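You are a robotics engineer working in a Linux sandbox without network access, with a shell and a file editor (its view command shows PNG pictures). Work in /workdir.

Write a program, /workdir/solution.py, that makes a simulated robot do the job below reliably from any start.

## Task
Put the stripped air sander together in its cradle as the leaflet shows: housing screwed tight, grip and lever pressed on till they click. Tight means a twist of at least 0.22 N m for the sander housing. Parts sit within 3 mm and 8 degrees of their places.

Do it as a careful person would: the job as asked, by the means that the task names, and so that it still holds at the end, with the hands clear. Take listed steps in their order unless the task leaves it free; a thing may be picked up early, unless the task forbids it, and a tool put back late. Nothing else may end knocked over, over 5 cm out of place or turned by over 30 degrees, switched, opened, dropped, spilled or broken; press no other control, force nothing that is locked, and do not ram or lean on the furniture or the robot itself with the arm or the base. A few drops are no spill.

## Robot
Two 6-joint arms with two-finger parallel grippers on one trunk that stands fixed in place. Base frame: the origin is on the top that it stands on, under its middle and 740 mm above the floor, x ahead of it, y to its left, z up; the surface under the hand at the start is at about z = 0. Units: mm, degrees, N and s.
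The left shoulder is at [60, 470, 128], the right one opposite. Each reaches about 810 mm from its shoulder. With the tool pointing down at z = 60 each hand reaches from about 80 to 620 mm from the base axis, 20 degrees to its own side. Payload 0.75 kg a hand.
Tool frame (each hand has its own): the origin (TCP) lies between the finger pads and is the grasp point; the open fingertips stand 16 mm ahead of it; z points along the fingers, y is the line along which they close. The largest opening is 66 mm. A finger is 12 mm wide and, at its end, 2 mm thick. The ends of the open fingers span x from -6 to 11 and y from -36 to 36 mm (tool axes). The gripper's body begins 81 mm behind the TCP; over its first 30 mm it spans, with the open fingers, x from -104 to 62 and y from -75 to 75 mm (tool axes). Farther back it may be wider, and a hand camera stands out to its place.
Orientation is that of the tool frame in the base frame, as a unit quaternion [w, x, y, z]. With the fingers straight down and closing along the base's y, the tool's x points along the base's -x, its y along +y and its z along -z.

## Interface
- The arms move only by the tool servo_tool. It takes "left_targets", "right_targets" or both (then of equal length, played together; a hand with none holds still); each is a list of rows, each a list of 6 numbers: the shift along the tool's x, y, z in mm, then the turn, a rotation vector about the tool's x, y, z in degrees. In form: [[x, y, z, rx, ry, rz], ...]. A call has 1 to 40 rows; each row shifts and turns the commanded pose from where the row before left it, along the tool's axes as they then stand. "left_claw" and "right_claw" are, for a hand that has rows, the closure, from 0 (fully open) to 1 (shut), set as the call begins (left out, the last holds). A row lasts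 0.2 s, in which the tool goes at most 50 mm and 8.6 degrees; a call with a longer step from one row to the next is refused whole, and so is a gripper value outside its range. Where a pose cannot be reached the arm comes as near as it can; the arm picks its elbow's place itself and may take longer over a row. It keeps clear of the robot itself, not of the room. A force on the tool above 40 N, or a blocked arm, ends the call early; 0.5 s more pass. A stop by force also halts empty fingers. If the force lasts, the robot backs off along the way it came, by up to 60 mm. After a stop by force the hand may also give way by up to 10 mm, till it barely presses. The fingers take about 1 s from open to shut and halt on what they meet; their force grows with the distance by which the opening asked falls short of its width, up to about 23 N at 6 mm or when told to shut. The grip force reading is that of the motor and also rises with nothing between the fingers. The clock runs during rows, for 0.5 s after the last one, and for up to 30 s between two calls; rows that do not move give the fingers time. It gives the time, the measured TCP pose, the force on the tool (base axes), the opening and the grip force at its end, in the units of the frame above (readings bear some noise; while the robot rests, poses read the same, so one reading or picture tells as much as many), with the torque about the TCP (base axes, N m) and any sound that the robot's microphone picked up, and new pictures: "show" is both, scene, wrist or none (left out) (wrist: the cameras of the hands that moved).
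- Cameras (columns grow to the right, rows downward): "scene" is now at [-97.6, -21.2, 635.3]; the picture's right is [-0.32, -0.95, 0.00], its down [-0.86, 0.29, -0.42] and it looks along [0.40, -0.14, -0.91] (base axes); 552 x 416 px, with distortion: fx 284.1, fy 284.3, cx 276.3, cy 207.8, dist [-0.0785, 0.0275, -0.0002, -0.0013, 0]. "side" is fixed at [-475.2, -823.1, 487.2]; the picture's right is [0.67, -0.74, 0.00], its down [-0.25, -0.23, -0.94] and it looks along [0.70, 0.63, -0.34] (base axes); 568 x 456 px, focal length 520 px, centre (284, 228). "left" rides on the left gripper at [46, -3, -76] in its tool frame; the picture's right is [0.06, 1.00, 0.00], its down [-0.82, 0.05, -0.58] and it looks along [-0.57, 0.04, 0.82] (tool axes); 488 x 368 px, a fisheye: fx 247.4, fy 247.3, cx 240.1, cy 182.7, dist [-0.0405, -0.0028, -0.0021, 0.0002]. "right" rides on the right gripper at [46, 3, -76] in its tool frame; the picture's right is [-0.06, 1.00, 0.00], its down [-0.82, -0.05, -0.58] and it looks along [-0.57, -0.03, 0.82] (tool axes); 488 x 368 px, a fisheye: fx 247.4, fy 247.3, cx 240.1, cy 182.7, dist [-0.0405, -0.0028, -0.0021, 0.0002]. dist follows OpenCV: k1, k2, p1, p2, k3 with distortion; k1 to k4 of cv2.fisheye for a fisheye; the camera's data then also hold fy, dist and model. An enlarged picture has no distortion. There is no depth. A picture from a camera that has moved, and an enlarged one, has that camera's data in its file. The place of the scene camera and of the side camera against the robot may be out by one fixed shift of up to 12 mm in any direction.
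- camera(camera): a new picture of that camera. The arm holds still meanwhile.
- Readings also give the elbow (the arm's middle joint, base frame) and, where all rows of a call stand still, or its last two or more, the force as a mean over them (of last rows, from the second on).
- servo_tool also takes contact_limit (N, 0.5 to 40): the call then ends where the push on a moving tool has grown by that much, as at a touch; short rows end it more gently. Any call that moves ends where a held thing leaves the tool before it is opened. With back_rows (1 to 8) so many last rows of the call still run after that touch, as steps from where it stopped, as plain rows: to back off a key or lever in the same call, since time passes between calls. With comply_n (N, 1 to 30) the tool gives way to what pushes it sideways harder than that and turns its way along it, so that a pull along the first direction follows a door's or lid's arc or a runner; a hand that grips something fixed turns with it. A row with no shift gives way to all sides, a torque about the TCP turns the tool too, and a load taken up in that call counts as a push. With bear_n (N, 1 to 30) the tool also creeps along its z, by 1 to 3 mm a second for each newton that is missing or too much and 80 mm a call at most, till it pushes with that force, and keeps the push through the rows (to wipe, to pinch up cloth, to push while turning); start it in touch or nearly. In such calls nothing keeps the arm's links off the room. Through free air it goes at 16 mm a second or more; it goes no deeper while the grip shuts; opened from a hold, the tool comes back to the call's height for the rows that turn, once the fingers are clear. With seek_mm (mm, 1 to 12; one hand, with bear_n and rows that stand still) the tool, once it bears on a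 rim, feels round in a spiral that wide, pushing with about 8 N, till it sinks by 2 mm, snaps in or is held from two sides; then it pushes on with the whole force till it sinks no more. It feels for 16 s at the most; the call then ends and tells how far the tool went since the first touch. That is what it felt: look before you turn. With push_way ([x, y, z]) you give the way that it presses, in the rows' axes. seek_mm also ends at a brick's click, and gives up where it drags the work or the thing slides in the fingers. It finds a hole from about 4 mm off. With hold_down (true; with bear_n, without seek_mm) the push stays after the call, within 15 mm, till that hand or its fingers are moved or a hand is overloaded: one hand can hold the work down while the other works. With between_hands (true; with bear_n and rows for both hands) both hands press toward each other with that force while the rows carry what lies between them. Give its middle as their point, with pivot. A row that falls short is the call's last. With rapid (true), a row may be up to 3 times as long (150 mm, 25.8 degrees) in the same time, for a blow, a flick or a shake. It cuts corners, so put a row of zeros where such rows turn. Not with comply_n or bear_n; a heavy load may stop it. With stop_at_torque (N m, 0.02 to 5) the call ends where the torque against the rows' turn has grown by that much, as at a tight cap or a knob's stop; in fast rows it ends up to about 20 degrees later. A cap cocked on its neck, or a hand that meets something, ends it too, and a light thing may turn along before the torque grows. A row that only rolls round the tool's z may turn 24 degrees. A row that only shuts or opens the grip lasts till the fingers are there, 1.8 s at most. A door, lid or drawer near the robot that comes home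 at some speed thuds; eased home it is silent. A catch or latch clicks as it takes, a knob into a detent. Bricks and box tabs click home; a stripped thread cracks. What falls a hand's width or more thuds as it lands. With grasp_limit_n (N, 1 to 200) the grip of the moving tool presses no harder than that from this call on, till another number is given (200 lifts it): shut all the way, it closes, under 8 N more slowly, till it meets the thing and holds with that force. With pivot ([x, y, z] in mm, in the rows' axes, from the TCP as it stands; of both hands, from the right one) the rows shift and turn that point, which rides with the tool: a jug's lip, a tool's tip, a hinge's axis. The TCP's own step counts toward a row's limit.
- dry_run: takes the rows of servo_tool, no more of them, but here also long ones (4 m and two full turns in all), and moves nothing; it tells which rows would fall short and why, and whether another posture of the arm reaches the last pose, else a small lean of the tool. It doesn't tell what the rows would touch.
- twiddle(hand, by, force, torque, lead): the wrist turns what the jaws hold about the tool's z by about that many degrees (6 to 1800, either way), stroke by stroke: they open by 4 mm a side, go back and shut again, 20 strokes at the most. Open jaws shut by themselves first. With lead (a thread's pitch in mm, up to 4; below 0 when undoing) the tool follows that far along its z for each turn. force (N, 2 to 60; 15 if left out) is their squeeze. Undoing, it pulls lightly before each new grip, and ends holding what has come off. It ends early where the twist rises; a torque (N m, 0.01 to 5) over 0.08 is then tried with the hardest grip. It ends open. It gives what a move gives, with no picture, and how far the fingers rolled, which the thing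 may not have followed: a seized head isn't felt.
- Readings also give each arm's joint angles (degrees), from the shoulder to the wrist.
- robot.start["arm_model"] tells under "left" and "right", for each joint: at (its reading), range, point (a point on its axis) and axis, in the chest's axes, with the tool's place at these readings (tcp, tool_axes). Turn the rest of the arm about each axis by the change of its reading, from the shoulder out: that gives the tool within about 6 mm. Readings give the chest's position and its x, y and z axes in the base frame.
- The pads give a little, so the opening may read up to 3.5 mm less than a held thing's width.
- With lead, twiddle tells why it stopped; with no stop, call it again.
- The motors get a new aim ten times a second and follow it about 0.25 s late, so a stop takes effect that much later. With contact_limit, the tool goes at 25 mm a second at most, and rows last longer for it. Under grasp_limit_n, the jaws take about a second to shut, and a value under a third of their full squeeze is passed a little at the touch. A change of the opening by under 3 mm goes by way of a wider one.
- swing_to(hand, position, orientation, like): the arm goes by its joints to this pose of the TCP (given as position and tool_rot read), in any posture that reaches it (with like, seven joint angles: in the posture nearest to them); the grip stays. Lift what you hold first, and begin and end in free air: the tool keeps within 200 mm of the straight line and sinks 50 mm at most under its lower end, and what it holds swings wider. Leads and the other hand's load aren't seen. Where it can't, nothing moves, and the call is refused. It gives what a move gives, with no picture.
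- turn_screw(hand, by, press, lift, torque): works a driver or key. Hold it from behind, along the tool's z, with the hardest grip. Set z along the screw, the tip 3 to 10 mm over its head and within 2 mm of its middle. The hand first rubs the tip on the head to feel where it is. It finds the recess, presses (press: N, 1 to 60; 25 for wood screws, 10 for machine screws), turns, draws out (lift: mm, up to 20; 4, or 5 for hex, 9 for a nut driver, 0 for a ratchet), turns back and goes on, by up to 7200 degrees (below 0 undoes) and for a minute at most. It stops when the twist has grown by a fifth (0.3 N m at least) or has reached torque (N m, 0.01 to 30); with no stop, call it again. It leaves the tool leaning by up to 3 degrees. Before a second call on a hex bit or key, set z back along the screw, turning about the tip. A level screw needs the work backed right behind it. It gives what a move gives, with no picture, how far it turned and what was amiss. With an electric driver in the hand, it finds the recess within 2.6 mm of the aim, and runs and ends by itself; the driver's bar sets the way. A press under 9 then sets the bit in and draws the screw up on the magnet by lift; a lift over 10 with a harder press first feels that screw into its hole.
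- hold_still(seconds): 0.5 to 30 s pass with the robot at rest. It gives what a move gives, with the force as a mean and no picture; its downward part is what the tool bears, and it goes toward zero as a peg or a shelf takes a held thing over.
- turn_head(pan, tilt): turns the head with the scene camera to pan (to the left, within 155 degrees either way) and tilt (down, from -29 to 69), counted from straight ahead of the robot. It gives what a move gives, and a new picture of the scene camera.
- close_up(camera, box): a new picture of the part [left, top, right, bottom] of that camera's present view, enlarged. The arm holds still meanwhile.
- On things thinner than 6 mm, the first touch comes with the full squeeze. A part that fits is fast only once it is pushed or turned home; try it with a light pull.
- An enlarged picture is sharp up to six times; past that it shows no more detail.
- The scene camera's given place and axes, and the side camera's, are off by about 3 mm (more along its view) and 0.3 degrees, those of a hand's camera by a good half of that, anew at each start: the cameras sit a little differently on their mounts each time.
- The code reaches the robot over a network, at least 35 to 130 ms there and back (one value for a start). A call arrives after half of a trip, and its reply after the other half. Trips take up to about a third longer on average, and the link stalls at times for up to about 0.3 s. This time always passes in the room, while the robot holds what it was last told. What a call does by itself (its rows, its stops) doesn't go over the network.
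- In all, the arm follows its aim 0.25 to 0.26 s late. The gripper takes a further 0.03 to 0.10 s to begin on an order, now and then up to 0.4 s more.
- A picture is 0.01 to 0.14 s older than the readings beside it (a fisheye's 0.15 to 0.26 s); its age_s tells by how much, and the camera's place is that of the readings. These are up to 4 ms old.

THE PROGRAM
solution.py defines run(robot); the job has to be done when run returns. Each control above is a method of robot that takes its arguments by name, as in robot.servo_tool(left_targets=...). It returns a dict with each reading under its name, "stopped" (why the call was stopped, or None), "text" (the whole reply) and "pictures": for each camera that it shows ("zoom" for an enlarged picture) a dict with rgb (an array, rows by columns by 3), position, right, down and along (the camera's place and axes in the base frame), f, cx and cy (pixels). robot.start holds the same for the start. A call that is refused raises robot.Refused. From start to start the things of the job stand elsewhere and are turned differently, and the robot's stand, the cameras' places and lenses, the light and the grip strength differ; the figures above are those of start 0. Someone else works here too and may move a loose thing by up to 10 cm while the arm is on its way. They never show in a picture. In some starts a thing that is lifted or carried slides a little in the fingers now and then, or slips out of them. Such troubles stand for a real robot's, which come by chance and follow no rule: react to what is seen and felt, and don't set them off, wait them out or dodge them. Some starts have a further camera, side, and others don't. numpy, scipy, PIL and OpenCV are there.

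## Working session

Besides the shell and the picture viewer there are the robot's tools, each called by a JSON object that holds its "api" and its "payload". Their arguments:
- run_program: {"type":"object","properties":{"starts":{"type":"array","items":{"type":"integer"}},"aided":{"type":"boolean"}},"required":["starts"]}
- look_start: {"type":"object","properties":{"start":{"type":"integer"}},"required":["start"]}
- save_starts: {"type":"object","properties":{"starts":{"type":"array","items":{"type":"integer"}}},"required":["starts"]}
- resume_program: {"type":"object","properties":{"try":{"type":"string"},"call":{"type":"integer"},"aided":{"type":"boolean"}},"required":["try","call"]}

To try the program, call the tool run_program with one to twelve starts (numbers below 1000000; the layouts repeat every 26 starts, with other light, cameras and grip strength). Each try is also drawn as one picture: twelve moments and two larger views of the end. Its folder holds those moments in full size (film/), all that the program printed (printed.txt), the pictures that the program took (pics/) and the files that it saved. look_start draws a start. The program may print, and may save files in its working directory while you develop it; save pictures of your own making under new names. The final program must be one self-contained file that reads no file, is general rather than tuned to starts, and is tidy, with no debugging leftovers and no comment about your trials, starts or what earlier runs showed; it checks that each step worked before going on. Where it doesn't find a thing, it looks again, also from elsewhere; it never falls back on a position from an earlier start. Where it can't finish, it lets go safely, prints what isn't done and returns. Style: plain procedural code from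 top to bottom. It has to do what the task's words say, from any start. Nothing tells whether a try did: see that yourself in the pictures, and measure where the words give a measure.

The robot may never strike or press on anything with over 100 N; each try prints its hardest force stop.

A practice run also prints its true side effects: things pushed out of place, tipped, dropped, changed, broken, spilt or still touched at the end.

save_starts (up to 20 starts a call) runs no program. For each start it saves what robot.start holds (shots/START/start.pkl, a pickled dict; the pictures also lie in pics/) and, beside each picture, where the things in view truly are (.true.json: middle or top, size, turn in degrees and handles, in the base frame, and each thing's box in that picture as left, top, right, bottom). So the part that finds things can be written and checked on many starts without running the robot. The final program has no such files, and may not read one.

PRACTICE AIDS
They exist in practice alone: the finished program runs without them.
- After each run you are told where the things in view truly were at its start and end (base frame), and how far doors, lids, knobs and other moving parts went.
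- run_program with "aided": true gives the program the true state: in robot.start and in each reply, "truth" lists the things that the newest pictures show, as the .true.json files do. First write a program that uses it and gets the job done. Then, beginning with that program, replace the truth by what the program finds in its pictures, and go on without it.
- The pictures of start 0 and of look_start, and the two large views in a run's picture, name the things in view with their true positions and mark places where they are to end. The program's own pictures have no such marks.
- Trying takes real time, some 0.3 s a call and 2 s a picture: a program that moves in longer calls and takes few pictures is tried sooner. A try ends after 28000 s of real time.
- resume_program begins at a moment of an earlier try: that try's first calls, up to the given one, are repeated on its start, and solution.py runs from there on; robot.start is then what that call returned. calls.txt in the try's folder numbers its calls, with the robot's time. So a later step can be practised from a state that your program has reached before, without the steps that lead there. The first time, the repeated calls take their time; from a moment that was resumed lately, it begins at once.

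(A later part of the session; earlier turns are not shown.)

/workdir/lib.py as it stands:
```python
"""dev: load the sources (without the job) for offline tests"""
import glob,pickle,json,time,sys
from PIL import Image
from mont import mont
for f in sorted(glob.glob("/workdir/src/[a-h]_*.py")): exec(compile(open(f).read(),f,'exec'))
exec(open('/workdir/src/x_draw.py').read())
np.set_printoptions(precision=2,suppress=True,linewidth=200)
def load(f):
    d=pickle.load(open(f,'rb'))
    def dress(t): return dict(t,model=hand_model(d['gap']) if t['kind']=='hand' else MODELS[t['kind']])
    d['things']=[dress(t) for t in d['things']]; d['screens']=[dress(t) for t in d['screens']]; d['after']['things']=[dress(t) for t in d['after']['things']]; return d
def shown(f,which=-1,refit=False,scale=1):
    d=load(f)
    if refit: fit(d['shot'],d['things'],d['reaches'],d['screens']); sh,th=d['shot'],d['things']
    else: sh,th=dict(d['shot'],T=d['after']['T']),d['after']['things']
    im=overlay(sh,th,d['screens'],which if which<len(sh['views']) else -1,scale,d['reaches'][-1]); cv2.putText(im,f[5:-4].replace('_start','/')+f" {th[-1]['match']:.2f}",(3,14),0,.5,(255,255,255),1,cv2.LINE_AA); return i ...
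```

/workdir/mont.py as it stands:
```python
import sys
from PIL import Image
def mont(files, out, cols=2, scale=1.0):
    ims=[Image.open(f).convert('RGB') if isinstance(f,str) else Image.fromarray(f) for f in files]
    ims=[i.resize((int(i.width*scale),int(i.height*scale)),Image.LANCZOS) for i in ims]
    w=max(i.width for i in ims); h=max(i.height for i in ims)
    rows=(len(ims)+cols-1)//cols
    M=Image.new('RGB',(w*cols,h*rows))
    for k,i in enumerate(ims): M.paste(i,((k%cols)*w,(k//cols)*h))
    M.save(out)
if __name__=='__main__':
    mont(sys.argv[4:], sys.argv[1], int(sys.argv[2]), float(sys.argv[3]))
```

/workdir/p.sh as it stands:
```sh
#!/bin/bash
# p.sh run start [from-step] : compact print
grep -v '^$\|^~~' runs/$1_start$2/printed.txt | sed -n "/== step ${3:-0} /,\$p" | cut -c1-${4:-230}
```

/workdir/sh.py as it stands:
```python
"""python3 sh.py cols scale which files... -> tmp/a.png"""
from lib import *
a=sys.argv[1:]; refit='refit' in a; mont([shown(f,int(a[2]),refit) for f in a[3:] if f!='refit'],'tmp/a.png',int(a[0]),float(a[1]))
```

{"api": "run_program", "payload": {"starts": [0,1,3,5]}}

```text
start 0: the program ran to its end; ended at 413 s after 334 calls; force stops 0; side effects: none; picture: runs/025_start0/film.png
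truly, at the start (base frame, mm): ball bearing middle [185.0, 88.0, 22.0], turned -105.0 degrees; ball bearing middle [205.0, 165.0, 22.0], turned -105.0 degrees; bronze end plate middle [226.0, 242.0, 23.0], turned -75.0 degrees; motor cylinder middle [283.0, 145.0, 29.0], turned -80.0 degrees; slotted rotor middle [262.0, 67.0, 29.0], turned -95.0 degrees; bronze end plate middle [303.0, 222.0, 23.0], turned -145.0 degrees; rotor vane middle [94.0, -171.0, 21.0], turned -122.0 degrees; sander housing middle [336.0, -309.0, 32.0], turned -68.0 degrees; palm grip middle [340.0, -458.0, 24.0], turned -84.0 degrees; paddle lever middle [272.0, -464.0, 36.0], turned -84.0 degrees; lever rest middle [310.0, -461.0, 28.0], turned -84.0 degrees; leaflet middle [550.0, -410.0, 133.0], turned -100.0 degrees; sander foot middle [220.0, -87.0, 47.0], turned -90.0 degrees; vane holder middle [60.0, -225.0, 9.0], turned -122.0 degrees
truly, at the end (base frame, mm): ball bearing middle [185.0, 88.0, 22.0], turned -105.0 degrees; ball bearing middle [219.0, -101.0, 48.0], turned -122.0 degrees; bronze end plate middle [219.0, -100.0, 53.0], turned -90.0 degrees; motor cylinder middle [218.0, -101.0, 68.0], turned -88.0 degrees; slotted rotor middle [219.0, -101.0, 68.0], turned -95.0 degrees; bronze end plate middle [303.0, 222.0, 23.0], turned -145.0 degrees; rotor vane middle [211.0, -110.0, 68.0], turned -129.0 degrees; rotor vane middle [220.0, -88.0, 68.0], turned -91.0 degrees; rotor vane middle [230.0, -98.0, 68.0], turned -164.0 degrees; rotor vane middle [208.0, -96.0, 68.0], turned -22.0 degrees; rotor vane middle [29.0, -283.0, 21.0], turned -124.0 degrees; sander housing middle [336.0, -309.0, 32.0], turned -68.0 degrees; palm grip middle [340.0, -458.0, 24.0], turned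 -84.0 degrees; paddle lever middle [272.0, -464.0, 36.0], turned -84.0 degrees; vane holder middle [64.0, -229.0, 9.0], turned -124.0 degrees; sander foot middle [219.0, -88.0, 47.0], turned -91.0 degrees
41 0.59 0.11]
   held [ 2.35  0.36 30.18] [0. 1. 0.]
   settle c316 True [ 1.5 -0.3  3.9] [-0.6  0.6  1. ] [-0.5 -0.1  0.9] [ 0.2 -0.  -0.2]
   lower to 66.4 c322 True [-0.3  0.5 14.3] [-0.   0.5 10.5] [-0.1 -0.1  7.1] [-0.2  0.1  3.4] [-0.1 -0.1  0.8] [-0.1 -0.   0.4] [ 0.2 -0.  -0.3] F [0.5, 0.6, 2.3]
   [f073_rotor c328] [-0.26  0.07 -0.07 -0.02  0.   -0.04] cradle m1.00/113  foot m0.83/142 [ 0.03  0.01  0.    0.    0.   -0.25] rotor m0.96/146 [-0.1   0.26 -0.23 -0.    0.   -0.41]
   [f074_vane c328]  vane m0.00/0 [0. 0. 0. 0. 0. 0.]
vane 4 None
== step 8 at call 328 t 406.5
   [f075_holder c331]  holder m1.00/100 [ 1.24  2.14  0.    0.    0.   -0.47]
   [f076_vane c331]  vane m0.24/75 [ 1.67 -0.04  0.    0.    0.    0.34]
   [f077_vane c331]  vane m0.19/75 [ 1.37 -1.85 -0.01  0.    0.    0.19]
   [f078_vane c331]  vane m0.12/75 [ 2.08 -0.62 -0.    0.    0.   -0.09]
   [f079_vane c331]  vane m0.33/76 [ 0.54 -2.61 -0.    0.    0.   -0.67]
   [f080_vane c331]  vane m1.00/80 [ 1.32 -0.7   0.01  0.    0.    0.72]
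   [f081_vane c334]  vane m0.49/76 [ 0.43 -0.13  0.   -0.46 -0.69 -2.24]
FAILED Stuck('cannot pick up the vane') [('g', 1173), ('fit_vane', 1079)]
real time 643 calls 334
~~~~~~~~~~~~~~~~~~~~~~~~~~~~~~~~~~~~~~~~~~~~~~~~~~~~~~~~~~~~~~~~~~~~~~~~~~~~~~~~~~~~~~~~~~~~~~~~~~~~~~~~~~~~~~~~~~~~~~~~~~~~~~~~~~~~~~~~~~~~~~~~~~~~~~~~~~~~~~~~~~~~~~~~~~~~~~~~~~~~~~~~~~~~~~~~~~~~~~~~~~~~~~~~~~~~~~~~~~~~~~~~~~~~~~~~~~~~~~~~~~~~~~~~~~~~~~~~~~~~~~~~~~~~~~~~~~~~~~~~~~~~~~~~~~~~~~~~~~~~~~~~~~~~~~~~~~~~~~~~~~~~~~~~~~~~~~~~~~~~~~~~~~~~~~~~~~~~~~~~~~~~~~~~~~~~~~~~~~~~~~~~~~~~~~~~~~~~~~~~~~~~~~~~~~~~~~~~~~~~~~~~~~~~~~~~~~~~~~~~~~~~~~~~~~~~~~~~~~~~~~~~~~~~~~~~~~~~~~~~~~~~~~~~~~~~~~~~~~~~~~~~~~~~~~~~~~~~~~~~~~~~~~~~~~~~~~~~~~~~~~~~~~~~~~~~~~~~~~~~~~~~~~~~~~~~~~~~~~~~~~~~~~~~~~~~~~~~~~~~~~~~~~~~~~~~~~~~~~~~~~~~~~~~~~~~~~~~~~~~~~~~~~~~~~~~~~~~~~~~~~~~~~~~~~~~~~~~~~~~~~~~~~~~~~~~~~~~~~~~~~~~~~~~~~~~~~~~~~~~~~~~~~~~~~~~~~~~~~~~~~~~~~~~~~~~~~~~~~~~~~~~~~~~~~~~~~~~~~~~~~~~~~~~~~~~~~~~~~~~~~~~~~~~~~~~~~~~~~~~~~~~~~~~~~~~~~~~~~~~~~~~~~~~~~~~~~~~~~~~~~~~~~~~~~~~~~~~~~~~~~~~~~~~~~~~~~~~~~~~~~~~~~~~~~~~~~~~~~~~~~~~~~~~~~~~~~~~~~~~~~~~~~~~~~~~~~~~~~~~~~~~~~~~~~~~~~~~~~~~~~~~~~~~~~~~~~~~~~~~~~~~~~~~~~~~~~~~~~~~~~~~~~~~~~~~~~~~~~~~~~~~~~~~~~~~~~~~~~~~~~~~~~~~~~~~~~~~~~~~~~~~~~~~~~~~~~~~~~~~~~~~~~~~~~~~~~~~~~~~~~~~~~~~~~~~~~~~~~~~~~~~~~~~~~~~~~~~~~~~~~~~~~~~~~~~~~~~~~~~~~~~~~~~~~~~~~~~~~~~~~~~~~~~~~~~~~~~~~~~~~~~~~~~~~~~~~~~~~~~~~~~~~~~~~~~~~~~~~~~~~~~~~~~~~~~~~~~~~~~~~~~~~~~~~~~~~~~~~~~

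start 1: the program ran to its end; ended at 632 s after 504 calls; force stops 0; side effects: rebuild vane5 on the floor; picture: runs/025_start1/film.png
truly, at the start (base frame, mm): ball bearing middle [279.0, 74.0, 22.0], turned -77.0 degrees; ball bearing middle [262.0, 152.0, 22.0], turned -77.0 degrees; bronze end plate middle [244.0, 230.0, 23.0], turned -47.0 degrees; motor cylinder middle [340.0, 170.0, 29.0], turned -52.0 degrees; slotted rotor middle [357.0, 92.0, 29.0], turned -67.0 degrees; bronze end plate middle [322.0, 248.0, 23.0], turned -117.0 degrees; rotor vane middle [93.0, -295.0, 21.0], turned -86.0 degrees; rotor vane middle [96.0, -327.0, 21.0], turned -86.0 degrees; rotor vane middle [98.0, -359.0, 21.0], turned -86.0 degrees; sander housing middle [358.0, -322.0, 32.0], turned -59.0 degrees; palm grip middle [304.0, -483.0, 24.0], turned -88.0 degrees; paddle lever middle [236.0, -484.0, 36.0], turned -88.0 degrees; lever rest middle [274.0, -484.0, 28.0], turned -88.0 degrees; leaflet middle [593.0, -390.0, 133.0], turned -104.0 degrees; motor parts board middle [301.0, 161.0, 9.0], turned -77.0 degrees; vane holder middle [93.0, -295.0, 9.0], turned -86.0 degrees
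truly, at the end (base frame, mm): ball bearing middle [269.0, -101.0, 48.0], turned -98.0 degrees; ball bearing middle [269.0, -101.0, 90.0], turned -92.0 degrees; bronze end plate middle [269.0, -100.0, 53.0], turned -91.0 degrees; motor cylinder middle [269.0, -101.0, 68.0], turned -88.0 degrees; slotted rotor middle [269.0, -101.0, 68.0], turned -92.0 degrees; bronze end plate middle [269.0, -101.0, 84.0], turned -90.0 degrees; rotor vane middle [281.0, -97.0, 68.0], turned -162.0 degrees; rotor vane middle [258.0, -97.0, 68.0], turned -20.0 degrees; rotor vane middle [-684.0, 34.0, -736.0], turned 123.0 degrees; sander housing middle [358.0, -322.0, 32.0], turned -59.0 degrees; palm grip middle [304.0, -483.0, 24.0], turned -88.0 degrees; paddle lever middle [236.0, -484.0, 36.0], turned -88.0 degrees; motor parts board middle [301.0, 161.0, 9.0], turned -77.0 degrees
oulder); short by 11.0 mm and 1.0 degrees)
   <servo_tool c489> | right hand out of reach, approached as far as the arm can: row 6 (row 6: joint 6 at its end (1 is at the shoulder); short by 23.0 mm and 2.0 degrees)
   <servo_tool c493> | right hand out of reach, approached as far as the arm can: row 1 (row 1: joint 6 at its end (1 is at the shoulder); short by 25.0 mm and 2.0 degrees)
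   <servo_tool c494> | right hand out of reach, approached as far as the arm can: row 5 (row 5: joint 6 at its end (1 is at the shoulder); short by 19.0 mm and 2.0 degrees)
   <servo_tool c497> | right hand out of reach, approached as far as the arm can: row 2 (row 2: joint 6 at its end (1 is at the shoulder); short by 45.0 mm and 6.0 degrees)
   <servo_tool c498> | right hand out of reach, approached as far as the arm can: row 4 (row 4: joint 6 at its end (1 is at the shoulder); short by 17.0 mm and 1.0 degrees)
   <servo_tool c501> | right hand out of reach, approached as far as the arm can: row 6 (row 6: joint 6 at its end (1 is at the shoulder); short by 45.0 mm and 4.0 degrees)
FAILED Stuck('cannot find the housing') [('g', 1173), ('screw_housing', 1089), ('find', 877)]
real time 981 calls 504
~~~~~~~~~~~~~~~~~~~~~~~~~~~~~~~~~~~~~~~~~~~~~~~~~~~~~~~~~~~~~~~~~~~~~~~~~~~~~~~~~~~~~~~~~~~~~~~~~~~~~~~~~~~~~~~~~~~~~~~~~~~~~~~~~~~~~~~~~~~~~~~~~~~~~~~~~~~~~~~~~~~~~~~~~~~~~~~~~~~~~~~~~~~~~~~~~~~~~~~~~~~~~~~~~~~~~~~~~~~~~~~~~~~~~~~~~~~~~~~~~~~~~~~~~~~~~~~~~~~~~~~~~~~~~~~~~~~~~~~~~~~~~~~~~~~~~~~~~~~~~~~~~~~~~~~~~~~~~~~~~~~~~~~~~~~~~~~~~~~~~~~~~~~~~~~~~~~~~~~~~~~~~~~~~~~~~~~~~~~~~~~~~~~~~~~~~~~~~~~~~~~~~~~~~~~~~~~~~~~~~~~~~~~~~~~~~~~~~~~~~~~~~~~~~~~~~~~~~~~~~~~~~~~~~~~~~~~~~~~~~~~~~~~~~~~~~~~~~~~~~~~~~~~~~~~~~~~~~~~~~~~~~~~~~~~~~~~~~~~~~~~~~~~~~~~~~~~~~~~~~~~~~~~~~~~~~~~~~~~~~~~~~~~~~~~~~~~~~~~~~~~~~~~~~~~~~~~~~~~~~~~~~~~~~~~~~~~~~~~~~~~~~~~~~~~~~~~~~~~~~~~~~~~~~~~~~~~~~~~~~~~~~~~~~~~~~~~~~~~~~~~~~~~~~~~~~~~~~~~~~~~~~~~~~~~~~~~~~~~~~~~~~~~~~~~~~~~~~~~~~~~~~~~~~~~~~~~~~~~~~~~~~~~~~~~~~~~~~~~~~~~~~~~~~~~~~~~~~~~~~~~~~~~~~~~~~~~~~~~~~~~~~~~~~~~~~~~~~~~~~~~~~~~~~~~~~~~~~~~~~~~~~~~~~~~~~~~~~~~~~~~~~~~~~~~~~~~~~~~~~~~~~~~~~~~~~~~~~~~~~~~~~~~~~~~~~~~~~~~~~~~~~~~~~~~~~~~~~~~~~~~~~~~~~~~~~~~~~~~~~~~~~~~~~~~~~~~~~~~~~~~~~~~~~~~~~~~~~~~~~~~~~~~~~~~~~~~~~~~~~~~~~~~~~~~~~~~~~~~~~~~~~~~~~~~~~~~~~~~~~~~~~~~~~~~~~~~~~~~~~~~~~~~~~~~~~~~~~~~~~~~~~~~~~~~~~~~~~~~~~~~~~~~~~~~~~~~~~~~~~~~~~~~~~~~~~~~~~~~~~~~~~~~~~~~~~~~~~~~~~~~~~~~~~~~~~~~~~~~~~~~~~~~~~~~~~~~~~~~~~~~~~~~~~~~~~~~~~~~~~~~~~~~~~~~~~~~~~~~~

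start 3: the program ran to its end; ended at 409 s after 339 calls; force stops 0; side effects: none; picture: runs/025_start3/film.png
truly, at the start (base frame, mm): ball bearing middle [243.0, 112.0, 22.0], turned -96.0 degrees; ball bearing middle [252.0, 192.0, 22.0], turned -96.0 degrees; bronze end plate middle [260.0, 271.0, 23.0], turned -66.0 degrees; motor cylinder middle [331.0, 183.0, 29.0], turned -71.0 degrees; slotted rotor middle [323.0, 104.0, 29.0], turned -86.0 degrees; bronze end plate middle [340.0, 263.0, 23.0], turned -136.0 degrees; rotor vane middle [150.0, -73.0, 21.0], turned -119.0 degrees; rotor vane middle [134.0, -101.0, 21.0], turned -119.0 degrees; rotor vane middle [119.0, -129.0, 21.0], turned -119.0 degrees; rotor vane middle [103.0, -157.0, 21.0], turned -119.0 degrees; rotor vane middle [87.0, -185.0, 21.0], turned -119.0 degrees; sander housing middle [329.0, -290.0, 32.0], turned -94.0 degrees; palm grip middle [303.0, -441.0, 24.0], turned -69.0 degrees; paddle lever middle [239.0, -464.0, 36.0], turned -69.0 degrees; sander foot middle [270.0, -37.0, 47.0], turned -90.0 degrees; motor parts board middle [292.0, 188.0, 9.0], turned -96.0 degrees
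truly, at the end (base frame, mm): ball bearing middle [243.0, 112.0, 22.0], turned -96.0 degrees; ball bearing middle [269.0, -50.0, 48.0], turned -113.0 degrees; bronze end plate middle [269.0, -50.0, 53.0], turned -91.0 degrees; motor cylinder middle [268.0, -50.0, 68.0], turned -88.0 degrees; slotted rotor middle [269.0, -50.0, 68.0], turned -91.0 degrees; bronze end plate middle [340.0, 263.0, 23.0], turned -136.0 degrees; rotor vane middle [262.0, -59.0, 68.0], turned -128.0 degrees; rotor vane middle [269.0, -38.0, 68.0], turned -92.0 degrees; rotor vane middle [282.0, -46.0, 68.0], turned -164.0 degrees; rotor vane middle [257.0, -46.0, 68.0], turned -19.0 degrees; rotor vane middle [90.0, -187.0, 21.0], turned -119.0 degrees; sander housing middle [329.0, -290.0, 32.0], turned -94.0 degrees; palm grip middle [303.0, -441.0, 24.0], turned -69.0 degrees; paddle lever middle [239.0, -464.0, 36.0], turned -69.0 degrees; vane holder middle [120.0, -131.0, 9.0], turned -119.0 degrees; sander foot middle [269.0, -38.0, 47.0], turned -91.0 degrees
4  0.    0.    0.02]
   [f072_vane c318]  vane m0.81/43 [ 0.27  1.16 -0.06  0.05 -0.31  0.33]
   held [ 1.89  0.39 30.46] [ 0.  1. -0.]
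   settle c321 True [1.8 1.  3.3] [-0.9 -1.   0.4] [-0.7  0.2  2. ] [-0.  -0.1  0.6]
   lower to 66.4 c327 True [-0.4  0.3 14.9] [ 0.2  0.  11.2] [0.1 0.1 8.1] [ 0.  -0.4  4.1] [ 0.1 -0.6  1.6] [ 0.2 -0.5 -0.2] [-0.1 -0.   0.7] F [-1.0, -0.2, 2.3]
   [f073_rotor c333] [-0.18 -0.34 -0.07  0.04 -0.04 -0.03] cradle m1.00/113  foot m0.89/147 [ 0.03 -0.05  0.    0.    0.   -0.07] rotor m0.92/145 [ 0.04 -0.04 -0.23  0.    0.    0.15]
   [f074_vane c333]  vane m0.00/0 [0. 0. 0. 0. 0. 0.]
vane 4 None
== step 8 at call 333 t 402.5
   [f075_holder c336]  holder m1.00/100 [-1.59 -0.79  0.    0.    0.    1.1 ]
   [f076_vane c336]  vane m0.33/75 [0.69 0.41 0.   0.   0.   0.1 ]
   [f077_vane c336]  vane m0.43/75 [-0.46 -2.   -0.01  0.    0.    3.54]
   [f078_vane c336]  vane m0.44/75 [-0.89 -3.49 -0.01  0.    0.    2.59]
   [f079_vane c336]  vane m0.63/75 [-0.42 -2.61 -0.01  0.    0.    1.22]
   [f080_vane c339]  vane m0.34/76 [-0.16 -0.05 -0.    0.02  0.03 -0.15]
FAILED Stuck('cannot pick up the vane') [('g', 1173), ('fit_vane', 1079)]
real time 644 calls 339
~~~~~~~~~~~~~~~~~~~~~~~~~~~~~~~~~~~~~~~~~~~~~~~~~~~~~~~~~~~~~~~~~~~~~~~~~~~~~~~~~~~~~~~~~~~~~~~~~~~~~~~~~~~~~~~~~~~~~~~~~~~~~~~~~~~~~~~~~~~~~~~~~~~~~~~~~~~~~~~~~~~~~~~~~~~~~~~~~~~~~~~~~~~~~~~~~~~~~~~~~~~~~~~~~~~~~~~~~~~~~~~~~~~~~~~~~~~~~~~~~~~~~~~~~~~~~~~~~~~~~~~~~~~~~~~~~~~~~~~~~~~~~~~~~~~~~~~~~~~~~~~~~~~~~~~~~~~~~~~~~~~~~~~~~~~~~~~~~~~~~~~~~~~~~~~~~~~~~~~~~~~~~~~~~~~~~~~~~~~~~~~~~~~~~~~~~~~~~~~~~~~~~~~~~~~~~~~~~~~~~~~~~~~~~~~~~~~~~~~~~~~~~~~~~~~~~~~~~~~~~~~~~~~~~~~~~~~~~~~~~~~~~~~~~~~~~~~~~~~~~~~~~~~~~~~~~~~~~~~~~~~~~~~~~~~~~~~~~~~~~~~~~~~~~~~~~~~~~~~~~~~~~~~~~~~~~~~~~~~~~~~~~~~~~~~~~~~~~~~~~~~~~~~~~~~~~~~~~~~~~~~~~~~~~~~~~~~~~~~~~~~~~~~~~~~~~~~~~~~~~~~~~~~~~~~~~~~~~~~~~~~~~~~~~~~~~~~~~~~~~~~~~~~~~~~~~~~~~~~~~~~~~~~~~~~~~~~~~~~~~~~~~~~~~~~~~~~~~~~~~~~~~~~~~~~~~~~~~~~~~~~~~~~~~~~~~~~~~~~~~~~~~~~~~~~~~~~~~~~~~~~~~~~~~~~~~~~~~~~~~~~~~~~~~~~~~~~~~~~~~~~~~~~~~~~~~~~~~~~~~~~~~~~~~~~~~~~~~~~~~~~~~~~~~~~~~~~~~~~~~~~~~~~~~~~~~~~~~~~~~~~~~~~~~~~~~~~~~~~~~~~~~~~~~~~~~~~~~~~~~~~~~~~~~~~~~~~~~~~~~~~~~~~~~~~~~~~~~~~~~~~~~~~~~~~~~~~~~~~~~~~~~~~~~~~~~~~~~~~~~~~~~~~~~~~~~~~~~~~~~~~~~~~~~~~~~~~~~~~~~~~~~~~~~~~~~~~~~~~~~~~~~~~~~~~~~~~~~~~~~~~~~~~~~~~~~~~~~~~~~~~~~~~~~~~~~~~~~~~~~~~~~~~~~~~~~~~~~~~~~~~~~~~~~~~~~~~~~~~~~~~~~~~~~~~~~~~~~~~~~~~~~~~~~~~~~~~~~~~~~~~~~~~~~~~~~~~~~~~~~~~~~~~~~~~~~~~~~~~~

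start 5: the program ran to its end; ended at 615 s after 475 calls; force stops 0; side effects: none; picture: runs/025_start5/film.png
truly, at the start (base frame, mm): ball bearing middle [236.0, 114.0, 22.0], turned -110.0 degrees; ball bearing middle [264.0, 189.0, 22.0], turned -110.0 degrees; bronze end plate middle [292.0, 264.0, 23.0], turned -80.0 degrees; motor cylinder middle [339.0, 161.0, 29.0], turned -85.0 degrees; slotted rotor middle [311.0, 86.0, 29.0], turned -100.0 degrees; bronze end plate middle [367.0, 236.0, 23.0], turned -150.0 degrees; rotor vane middle [271.0, -219.0, 21.0], turned -110.0 degrees; rotor vane middle [260.0, -249.0, 21.0], turned -110.0 degrees; rotor vane middle [249.0, -279.0, 21.0], turned -110.0 degrees; rotor vane middle [239.0, -309.0, 21.0], turned -110.0 degrees; rotor vane middle [228.0, -339.0, 21.0], turned -110.0 degrees; sander housing middle [361.0, -199.0, 32.0], turned -75.0 degrees; palm grip middle [296.0, -464.0, 24.0], turned -94.0 degrees; paddle lever middle [228.0, -459.0, 36.0], turned -94.0 degrees; vane holder middle [249.0, -279.0, 9.0], turned -110.0 degrees; leaflet middle [528.0, -495.0, 133.0], turned -89.0 degrees
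truly, at the end (base frame, mm): ball bearing middle [219.0, -101.0, 90.0], turned -124.0 degrees; ball bearing middle [219.0, -101.0, 48.0], turned -125.0 degrees; bronze end plate middle [219.0, -101.0, 53.0], turned -91.0 degrees; motor cylinder middle [218.0, -101.0, 68.0], turned -87.0 degrees; slotted rotor middle [219.0, -101.0, 68.0], turned -91.0 degrees; bronze end plate middle [219.0, -101.0, 84.0], turned -89.0 degrees; sander housing middle [344.0, -249.0, 32.0], turned -80.0 degrees; palm grip middle [296.0, -464.0, 24.0], turned -94.0 degrees; paddle lever middle [228.0, -459.0, 36.0], turned -94.0 degrees; sander foot middle [219.0, -88.0, 47.0], turned -91.0 degrees; vane holder middle [249.0, -283.0, 9.0], turned -110.0 degrees; lever rest middle [266.0, -462.0, 28.0], turned -94.0 degrees; motor parts board middle [301.0, 175.0, 9.0], turned -110.0 degrees; leaflet middle [528.0, -495.0, 133.0], turned -89.0 degrees
-0.08  0.    0.    0.  ]
   settle c437 True [-0.2  0.5  3.3] [-0.   0.  -0.2]
   lower to 21.9 c440 True [0.2 0.3 9.2] [0.4 0.4 1.1] [ 0.2  0.2 -0.2] [ 0.1 -0.1  0.2] F [1.1, 0.1, 1.9]
   gap 26.5
   [f099_foot c447] [ 0.06 -0.04 -0.2   0.01 -0.04 -0.02] cradle m1.00/82  foot m0.84/151 [ 0.02 -0.1   0.    0.    0.   -0.03]
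   [f100_bearing c447]  bearing m0.96/101 [ 0.55  0.4  -0.17  0.17 -0.23  0.  ]
   held [ 3.38 -0.1  18.81] [-0.24  0.97  0.  ]
   settle c449 True [-0.7 -0.6  3. ] [ 0.2 -0.   1.6] [-0. -0. -0.]
   lower to 87.0 c453 True [0.3 0.3 8. ] [-0.2  0.6  4.8] [0.1 0.2 0.6] [-0.   0.2  0.2] [-0.  -0.   0.2] F [0.8, -2.2, 2.2]
   [f101_foot c459] [-0.07 -0.25  0.24  0.    0.1  -0.04] cradle m1.00/104  foot m0.88/161 [ 0.01 -0.17  0.    0.    0.    0.01]
   [f102_bearing c459]  bearing m0.98/101 [ 0.01 -0.37  1.46  4.09 -3.85  0.03]
bearing [ 0.01 -0.2   1.46  4.09 -3.85  0.02]
== step 11 at call 459 t 594.8
   [f103_housing c472]  housing m0.81/417 [ 0.97  0.16 -0.25  0.    0.   -3.12]
   [f104_housing c475]  housing m0.02/362 [-2.23 -0.96 -0.45  0.    0.   -0.  ]
FAILED Stuck('cannot pick up the housing') [('g', 1173), ('screw_housing', 1092)]
real time 987 calls 475
~~~~~~~~~~~~~~~~~~~~~~~~~~~~~~~~~~~~~~~~~~~~~~~~~~~~~~~~~~~~~~~~~~~~~~~~~~~~~~~~~~~~~~~~~~~~~~~~~~~~~~~~~~~~~~~~~~~~~~~~~~~~~~~~~~~~~~~~~~~~~~~~~~~~~~~~~~~~~~~~~~~~~~~~~~~~~~~~~~~~~~~~~~~~~~~~~~~~~~~~~~~~~~~~~~~~~~~~~~~~~~~~~~~~~~~~~~~~~~~~~~~~~~~~~~~~~~~~~~~~~~~~~~~~~~~~~~~~~~~~~~~~~~~~~~~~~~~~~~~~~~~~~~~~~~~~~~~~~~~~~~~~~~~~~~~~~~~~~~~~~~~~~~~~~~~~~~~~~~~~~~~~~~~~~~~~~~~~~~~~~~~~~~~~~~~~~~~~~~~~~~~~~~~~~~~~~~~~~~~~~~~~~~~~~~~~~~~~~~~~~~~~~~~~~~~~~~~~~~~~~~~~~~~~~~~~~~~~~~~~~~~~~~~~~~~~~~~~~~~~~~~~~~~~~~~~~~~~~~~~~~~~~~~~~~~~~~~~~~~~~~~~~~~~~~~~~~~~~~~~~~~~~~~~~~~~~~~~~~~~~~~~~~~~~~~~~~~~~~~~~~~~~~~~~~~~~~~~~~~~~~~~~~~~~~~~~~~~~~~~~~~~~~~~~~~~~~~~~~~~~~~~~~~~~~~~~~~~~~~~~~~~~~~~~~~~~~~~~~~~~~~~~~~~~~~~~~~~~~~~~~~~~~~~~~~~~~~~~~~~~~~~~~~~~~~~~~~~~~~~~~~~~~~~~~~~~~~~~~~~~~~~~~~~~~~~~~~~~~~~~~~~~~~~~~~~~~~~~~~~~~~~~~~~~~~~~~~~~~~~~~~~~~~~~~~~~~~~~~~~~~~~~~~~~~~~~~~~~~~~~~~~~~~~~~~~~~~~~~~~~~~~~~~~~~~~~~~~~~~~~~~~~~~~~~~~~~~~~~~~~~~~~~~~~~~~~~~~~~~~~~~~~~~~~~~~~~~~~~~~~~~~~~~~~~~~~~~~~~~~~~~~~~~~~~~~~~~~~~~~~~~~~~~~~~~~~~~~~~~~~~~~~~~~~~~~~~~~~~~~~~~~~~~~~~~~~~~~~~~~~~~~~~~~~~~~~~~~~~~~~~~~~~~~~~~~~~~~~~~~~~~~~~~~~~~~~~~~~~~~~~~~~~~~~~~~~~~~~~~~~~~~~~~~~~~~~~~~~~~~~~~~~~~~~~~~~~~~~~~~~~~~~~~~~~~~~~~~~~~~~~~~~~~~~~~~~~~~~~~~~~~~~~~~~~~~~~~~~~~~~~~~~~~~~~~~~~~~~~~~~~~~~~~~~~~~~~~~~~~~
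```

```bash
cd /workdir && ./p.sh 025 1 7 200 | head -48; python3 sh.py 4 .8 -1 runs/025_start0/f081* runs/025_start0/f079* runs/025_start3/f079* runs/025_start3/f080* runs/025_start3/f074* runs/025_start5/f102* runs/025_start5/f103* runs/025_start5/f104*
```

```text
== step 7 at call 306 t 396.6
   [f091_holder c309]  holder m0.99/100 [-1.   -0.44  0.    0.    0.   -0.47]
   [f092_vane c309]  vane m0.07/76 [-1.21  1.04  0.    0.    0.   -0.31]
   [f093_vane c309]  vane m0.05/76 [ 0.22 -2.28 -0.01  0.    0.   -0.09]
   [f094_vane c309]  vane m0.05/76 [ 0.05 -0.52 -0.    0.    0.    0.  ]
   [f095_vane c309]  vane m0.73/77 [-0.42  0.74  0.01  0.    0.   -2.12]
   [f096_vane c312]  vane m0.82/77 [-0.32 -0.21  0.06 -0.23  0.35  4.12]
   settle c314 True [0.2 1.1 2.9] [-0.2 -0.5  0.6] [ 0.2 -0.   0.4]
   lower to 25.6 c317 True [-0.4 -0.6  7.9] [0.3 0.9 1.3] [0.2 0.5 0.1] [0.2 0.2 0.6] F [0.1, 0.6, 1.9]
   gap 1.9
   [f097_rotor c324] [ 0.29 -1.14  0.02  0.47 -0.03 -0.14] cradle m1.00/108  foot m0.74/116 [0.11 0.13 0.   0.   0.   0.18] rotor m0.93/137 [ 0.22  1.19  0.05 -0.    0.   -0.12]
   [f098_vane c324]  vane m0.92/24 [-1.34  0.4  -0.1   0.43  1.64  0.07]
   held [-1.95  0.05 30.17] [-0.01  1.    0.  ]
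   settle c325 True [0.1 0.3 3.3] [ 0.4 -0.2  0. ]
   lower to 67.2 c331 True [ 0.5  0.9 15.3] [ 0.2 -0.3 12.1] [ 0.  -0.2  8.4] [ 0.1 -0.3  5.1] [0.5 0.2 1.6] [0.6 0.3 0.5] [ 0.3 -0.1  0.3] F [0.2, -0.5, 2.2]
   [f099_rotor c337] [ 0.55 -0.74  0.3   0.2   0.02  0.03] cradle m1.00/109  foot m0.77/115 [-0.    0.03  0.    0.    0.   -0.03] rotor m0.91/143 [ 0.22 -0.25 -0.07  0.   -0.    0.71]
   [f100_vane c337]  vane m0.00/0 [0. 0. 0. 0. 0. 0.]
vane 4 None
== step 8 at call 337 t 434.4
   [f101_holder c340]  holder m0.90/100 [ 0.59 -1.36  0.    0.    0.   -0.5 ]
   [f102_vane c340]  vane m0.04/76 [-0.12  1.26  0.    0.    0.   -0.08]
   [f103_vane c340]  vane m0.05/76 [ 0.24 -2.43 -0.01  0.    0.    0.03]
   [f104_vane c340]  vane m0.05/76 [ 0.07 -0.74 -0.    0.    0.    0.05]
   [f105_vane c340]  vane m0.05/76 [ 0.   -0.    0.    0.    0.   -0.04]
   [f106_vane c340]  vane m0.91/76 [ 0.05 -0.15  0.01  0.    0.   -6.09]
   <servo_tool c341> | right hand out of reach, approached as far as the arm can: row 5 (row 5: the arm would meet the robot's body; short by 25.0 mm and 2.0 degrees)
   [f107_vane c343]  vane m0.83/76 [-1.53 -0.32  0.02  0.18 -0.06  1.75]
   <servo_tool c345> | right hand out of reach, approached as far as the arm can: row 1 (row 1: the arm would meet the robot's body; short by 11.0 mm and 1.0 degrees)
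   <servo_tool c346> | right hand out of reach, approached as far as the arm can: row 1 (row 1: the arm would meet the robot's body; short by 10.0 mm and 1.0 degrees)
   <servo_tool c347> | right hand out of reach, approached as far as the arm can: row 1 (row 1: the arm would meet the robot's body; short by 9.0 mm and 0.0 degrees)
   <servo_tool c348> | right hand out of reach, approached as far as the arm can: row 1 (row 1: the arm would meet the robot's body; short by 9.0 mm and 0.0 degrees)
   <servo_tool c349> | right hand out of reach, approached as far as the arm can: row 1 (row 1: the arm would meet the robot's body; short by 9.0 mm and 0.0 degrees)
   <servo_tool c350> | right hand out of reach, approached as far as the arm can: row 1 (row 1: the arm would meet the robot's body; short by 9.0 mm and 0.0 degrees)
   settle c350 False [-1.9  6.8 40.9] [-5.1  1.3 32.4] [-5.2  1.2 32.2] [-5.2  1.1 32.2] [-5.2  1.  32.1] [-5.2  0.8 32. ] [-5.2  0.7 32. ] [ 1.1 -0.1  0.2]
   lower to 25.5 c358 True [-6.5  2.3 38.9] [-6.3  3.2 31.5] [-6.2  3.6 23.8] [-6.2  4.7 14.7] [-6.2  4.8  6.7] [-6.   5.7  2.2] [-6.2  5.   1.1] [-6.2  5.3  0. ] [1.2 0.5 0.9] F [-0.3, 0.7, 2.9]
   gap 1.9
   <servo_tool c362> | right hand out of reach, approached as far as the arm can: row 1 (row 1: joint 5 at its end (1 is at the shoulder); short by 33.0 mm and 1.0 degrees)
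   [f108_rotor c365] [0. 0. 0. 0. 0. 0.] cradle m0.00/0  foot m0.00/0 [0. 0. 0. 0. 0. 0.] rotor m0.00/0 [0. 0. 0. 0. 0. 0.]
   [f109_vane c365]  vane m0.66/56 [-2.11 -0.03 -0.04  0.06 -2.18 -0.51]
   [f110_vane c365]  vane m0.07/55 [-0.01  0.8  -0.03 -0.66 -0.    0.11]
   [f111_vane c365]  vane m0.54/39 [-2.04 -0.29 -0.03  0.24 -1.94 -0.92]
   [f112_vane c365]  vane m0.58/59 [-1.94  0.   -0.04  0.07 -2.14 -0.27]
   [f113_vane c365]  vane m0.10/40 [-0.    0.1  -0.   -0.08  0.01  0.13]
   [f114_vane c365]  vane m0.15/91 [-2.27 -1.29  0.05  0.95 -0.08  0.31]
   [f115_vane c365]  vane m0.10/6 [-0.01  0.85 -0.01 -0.67 -0.    0.05]
   [f116_vane c365]  vane m0.16/64 [-2.07 -0.03 -0.04 -0.   -0.02  0.14]
   [f117_vane c365]  vane m0.51/51 [-1.84 -0.04 -0.04  0.07 -1.97 -0.91]
   [f118_vane c365]  vane m0.07/55 [ 0.01 -0.52  0.02  0.43  0.02  0.16]
```

View /workdir/tmp/a.png

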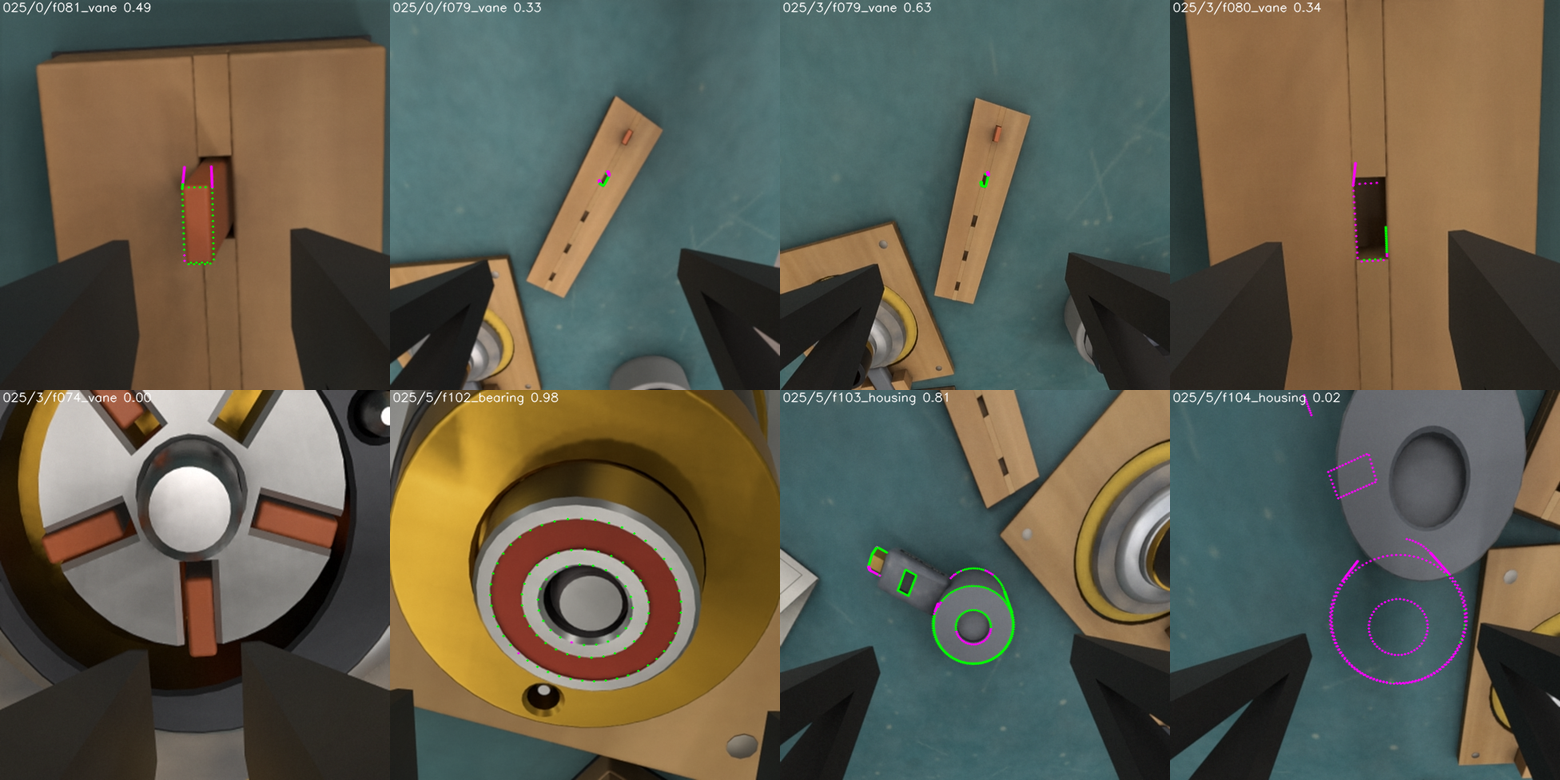

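```bash
cd /workdir && cat src/t_dry.py; grep -v '^$' runs/021_start*/printed.txt | cut -c1-200 | tail -30; python3 mont.py tmp/a.png 3 .9 runs/025_start1/film/*0[6-9]*.png | head; ls runs/025_start1/film
```

```text
import re
def probe(bench):
    arm=bench['right']; robot=bench['robot']; move(arm,tool_at([150,-280,150],70)); set_fingers(arm,12); az=73
    for roll in(0,20,-20,90,-90,160,-160):
      move(arm,tool_at([130,-280,150],az+roll))
      for lean in((-45,-30,-15,0) if abs(roll)<30 else (0,20,-20) if abs(roll)==90 else (0,15,30,45)):
        out=[]
        for r in(100,108,116,124,132):
            T=tool_at(shoulder('right')*[1,1,0]+rz(az)@[r,0,26],az+roll,lean); U=moved(T,np.r_[rz(az)@[40,0,50],0,0,0]); V=raised(T,20)
            rep=robot.r.dry_run(right_targets=[np.r_[X[:3,3],turn_vector(X)].tolist() for X in(inv(arm['told'])@U,inv(U)@V,inv(V)@T)]); t=rep['text']
            m=re.search(r'short: row ([\d, ]+).*?: (.*?); short by ([\d.]+) mm and ([\d.]+)',t)
            out.append('ok' if 'every' in t else f'{m[1]}{m[2][-4:]} {m[3]}/{m[4]}' if m else t)
        print(roll,lean,out)
    print('-'*1500)
STEPS=[('x',probe)]
== step 0 at call 35 t 0
0 -45 ['2, 3 body 14.0/0.0', '2, 3 body 4.0/0.0', 'ok', 'ok', 'ok']
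0 -30 ['2, 3 body 14.0/0.0', '2, 3 body 4.0/0.0', 'ok', 'ok', 'ok']
0 -15 ['2, 3 body 14.0/0.0', '2, 3 body 5.0/0.0', 'ok', 'ok', 'ok']
0 0 ['2, 3 body 22.0/0.0', '2, 3 body 14.0/0.0', '2, 3 body 6.0/0.0', '3 body 7.0/0.0', 'ok']
20 -45 ['2, 3 body 10.0/0.0', '3 body 12.0/0.0', 'ok', 'ok', 'ok']
20 -30 ['2, 3 body 10.0/0.0', 'ok', 'ok', 'ok', 'ok']
20 -15 ['2, 3 body 17.0/0.0', '2, 3 body 10.0/0.0', '3 body 16.0/0.0', 'ok', 'ok']
20 0 ['2, 3 body 25.0/0.0', '2, 3 body 18.0/0.0', '2, 3 body 10.0/0.0', '3 body 22.0/0.0', '3 body 9.0/0.0']
-20 -45 ['2, 3 body 17.0/0.0', '2, 3 body 6.0/0.0', 'ok', 'ok', 'ok']
-20 -30 ['2, 3 body 16.0/0.0', '2, 3 body 5.0/0.0', 'ok', 'ok', 'ok']
-20 -15 ['2, 3 body 20.0/0.0', '2, 3 body 13.0/0.0', '2, 3 body 3.0/0.0', 'ok', 'ok']
-20 0 ['2, 3 body 26.0/0.0', '2, 3 body 19.0/0.0', '2, 3 body 12.0/0.0', '2, 3 body 4.0/0.0', '3 body 9.0/0.0']
90 0 ['2, 3 body 27.0/0.0', '2, 3 body 22.0/0.0', '2, 3 body 14.0/0.0', '2, 3 body 6.0/0.0', '3 body 19.0/0.0']
90 20 ['2, 3 body 31.0/0.0', '2, 3 body 25.0/0.0', '2, 3 body 17.0/0.0', '2, 3 body 10.0/0.0', '2, 3 body 4.0/0.0']
90 -20 ['2, 3 body 32.0/0.0', '2, 3 body 25.0/0.0', '2, 3 body 17.0/0.0', '2, 3 body 10.0/0.0', '3 body 19.0/0.0']
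-90 0 ['2, 3 body 28.0/0.0', '2, 3 body 22.0/0.0', '2, 3 body 16.0/0.0', '2, 3 body 8.0/0.0', '3 body 20.0/0.0']
-90 20 ['2, 3 body 31.0/0.0', '2, 3 body 23.0/0.0', '2, 3 body 16.0/0.0', '2, 3 body 9.0/0.0', '3 body 21.0/0.0']
-90 -20 ['2, 3 body 32.0/0.0', '2, 3 body 26.0/0.0', '2, 3 body 18.0/0.0', '2, 3 body 11.0/0.0', '2, 3 body 4.0/0.0']
160 0 ['2, 3 body 29.0/0.0', '2, 3 body 23.0/0.0', '2, 3 body 17.0/0.0', '2, 3 body 10.0/0.0', '2, 3 body 4.0/0.0']
160 15 ['2, 3 body 24.0/0.0', '2, 3 body 16.0/0.0', '2, 3 body 8.0/0.0', '3 body 20.0/0.0', 'ok']
160 30 ['2, 3 body 18.0/0.0', '2, 3 body 8.0/0.0', 'ok', 'ok', 'ok']
160 45 ['2, 3 body 17.0/0.0', '2, 3 body 6.0/0.0', 'ok', 'ok', 'ok']
-160 0 ['2, 3 body 28.0/0.0', '2, 3 body 23.0/0.0', '2, 3 body 15.0/0.0', '2, 3 body 9.0/0.0', '3 body 20.0/0.0']
-160 15 ['2, 3 body 23.0/0.0', '2, 3 body 14.0/0.0', '2, 3 body 6.0/0.0', '3 body 11.0/0.0', 'ok']
-160 30 ['2, 3 body 13.0/0.0', '3 body 20.0/0.0', 'ok', 'ok', 'ok']
-160 45 ['2, 3 body 11.0/0.0', '3 body 17.0/0.0', 'ok', 'ok', 'ok']
--------------------------------------------------------------------------------------------------------------------------------------------------------------------------------------------------------
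real time 74 calls 46
00_0s.png
01_25s.png
02_62s.png
03_86s.png
04_122s.png
05_153s.png
06_214s.png
07_267s.png
08_372s.png
09_464s.png
10_603s.png
11_632s.png
```

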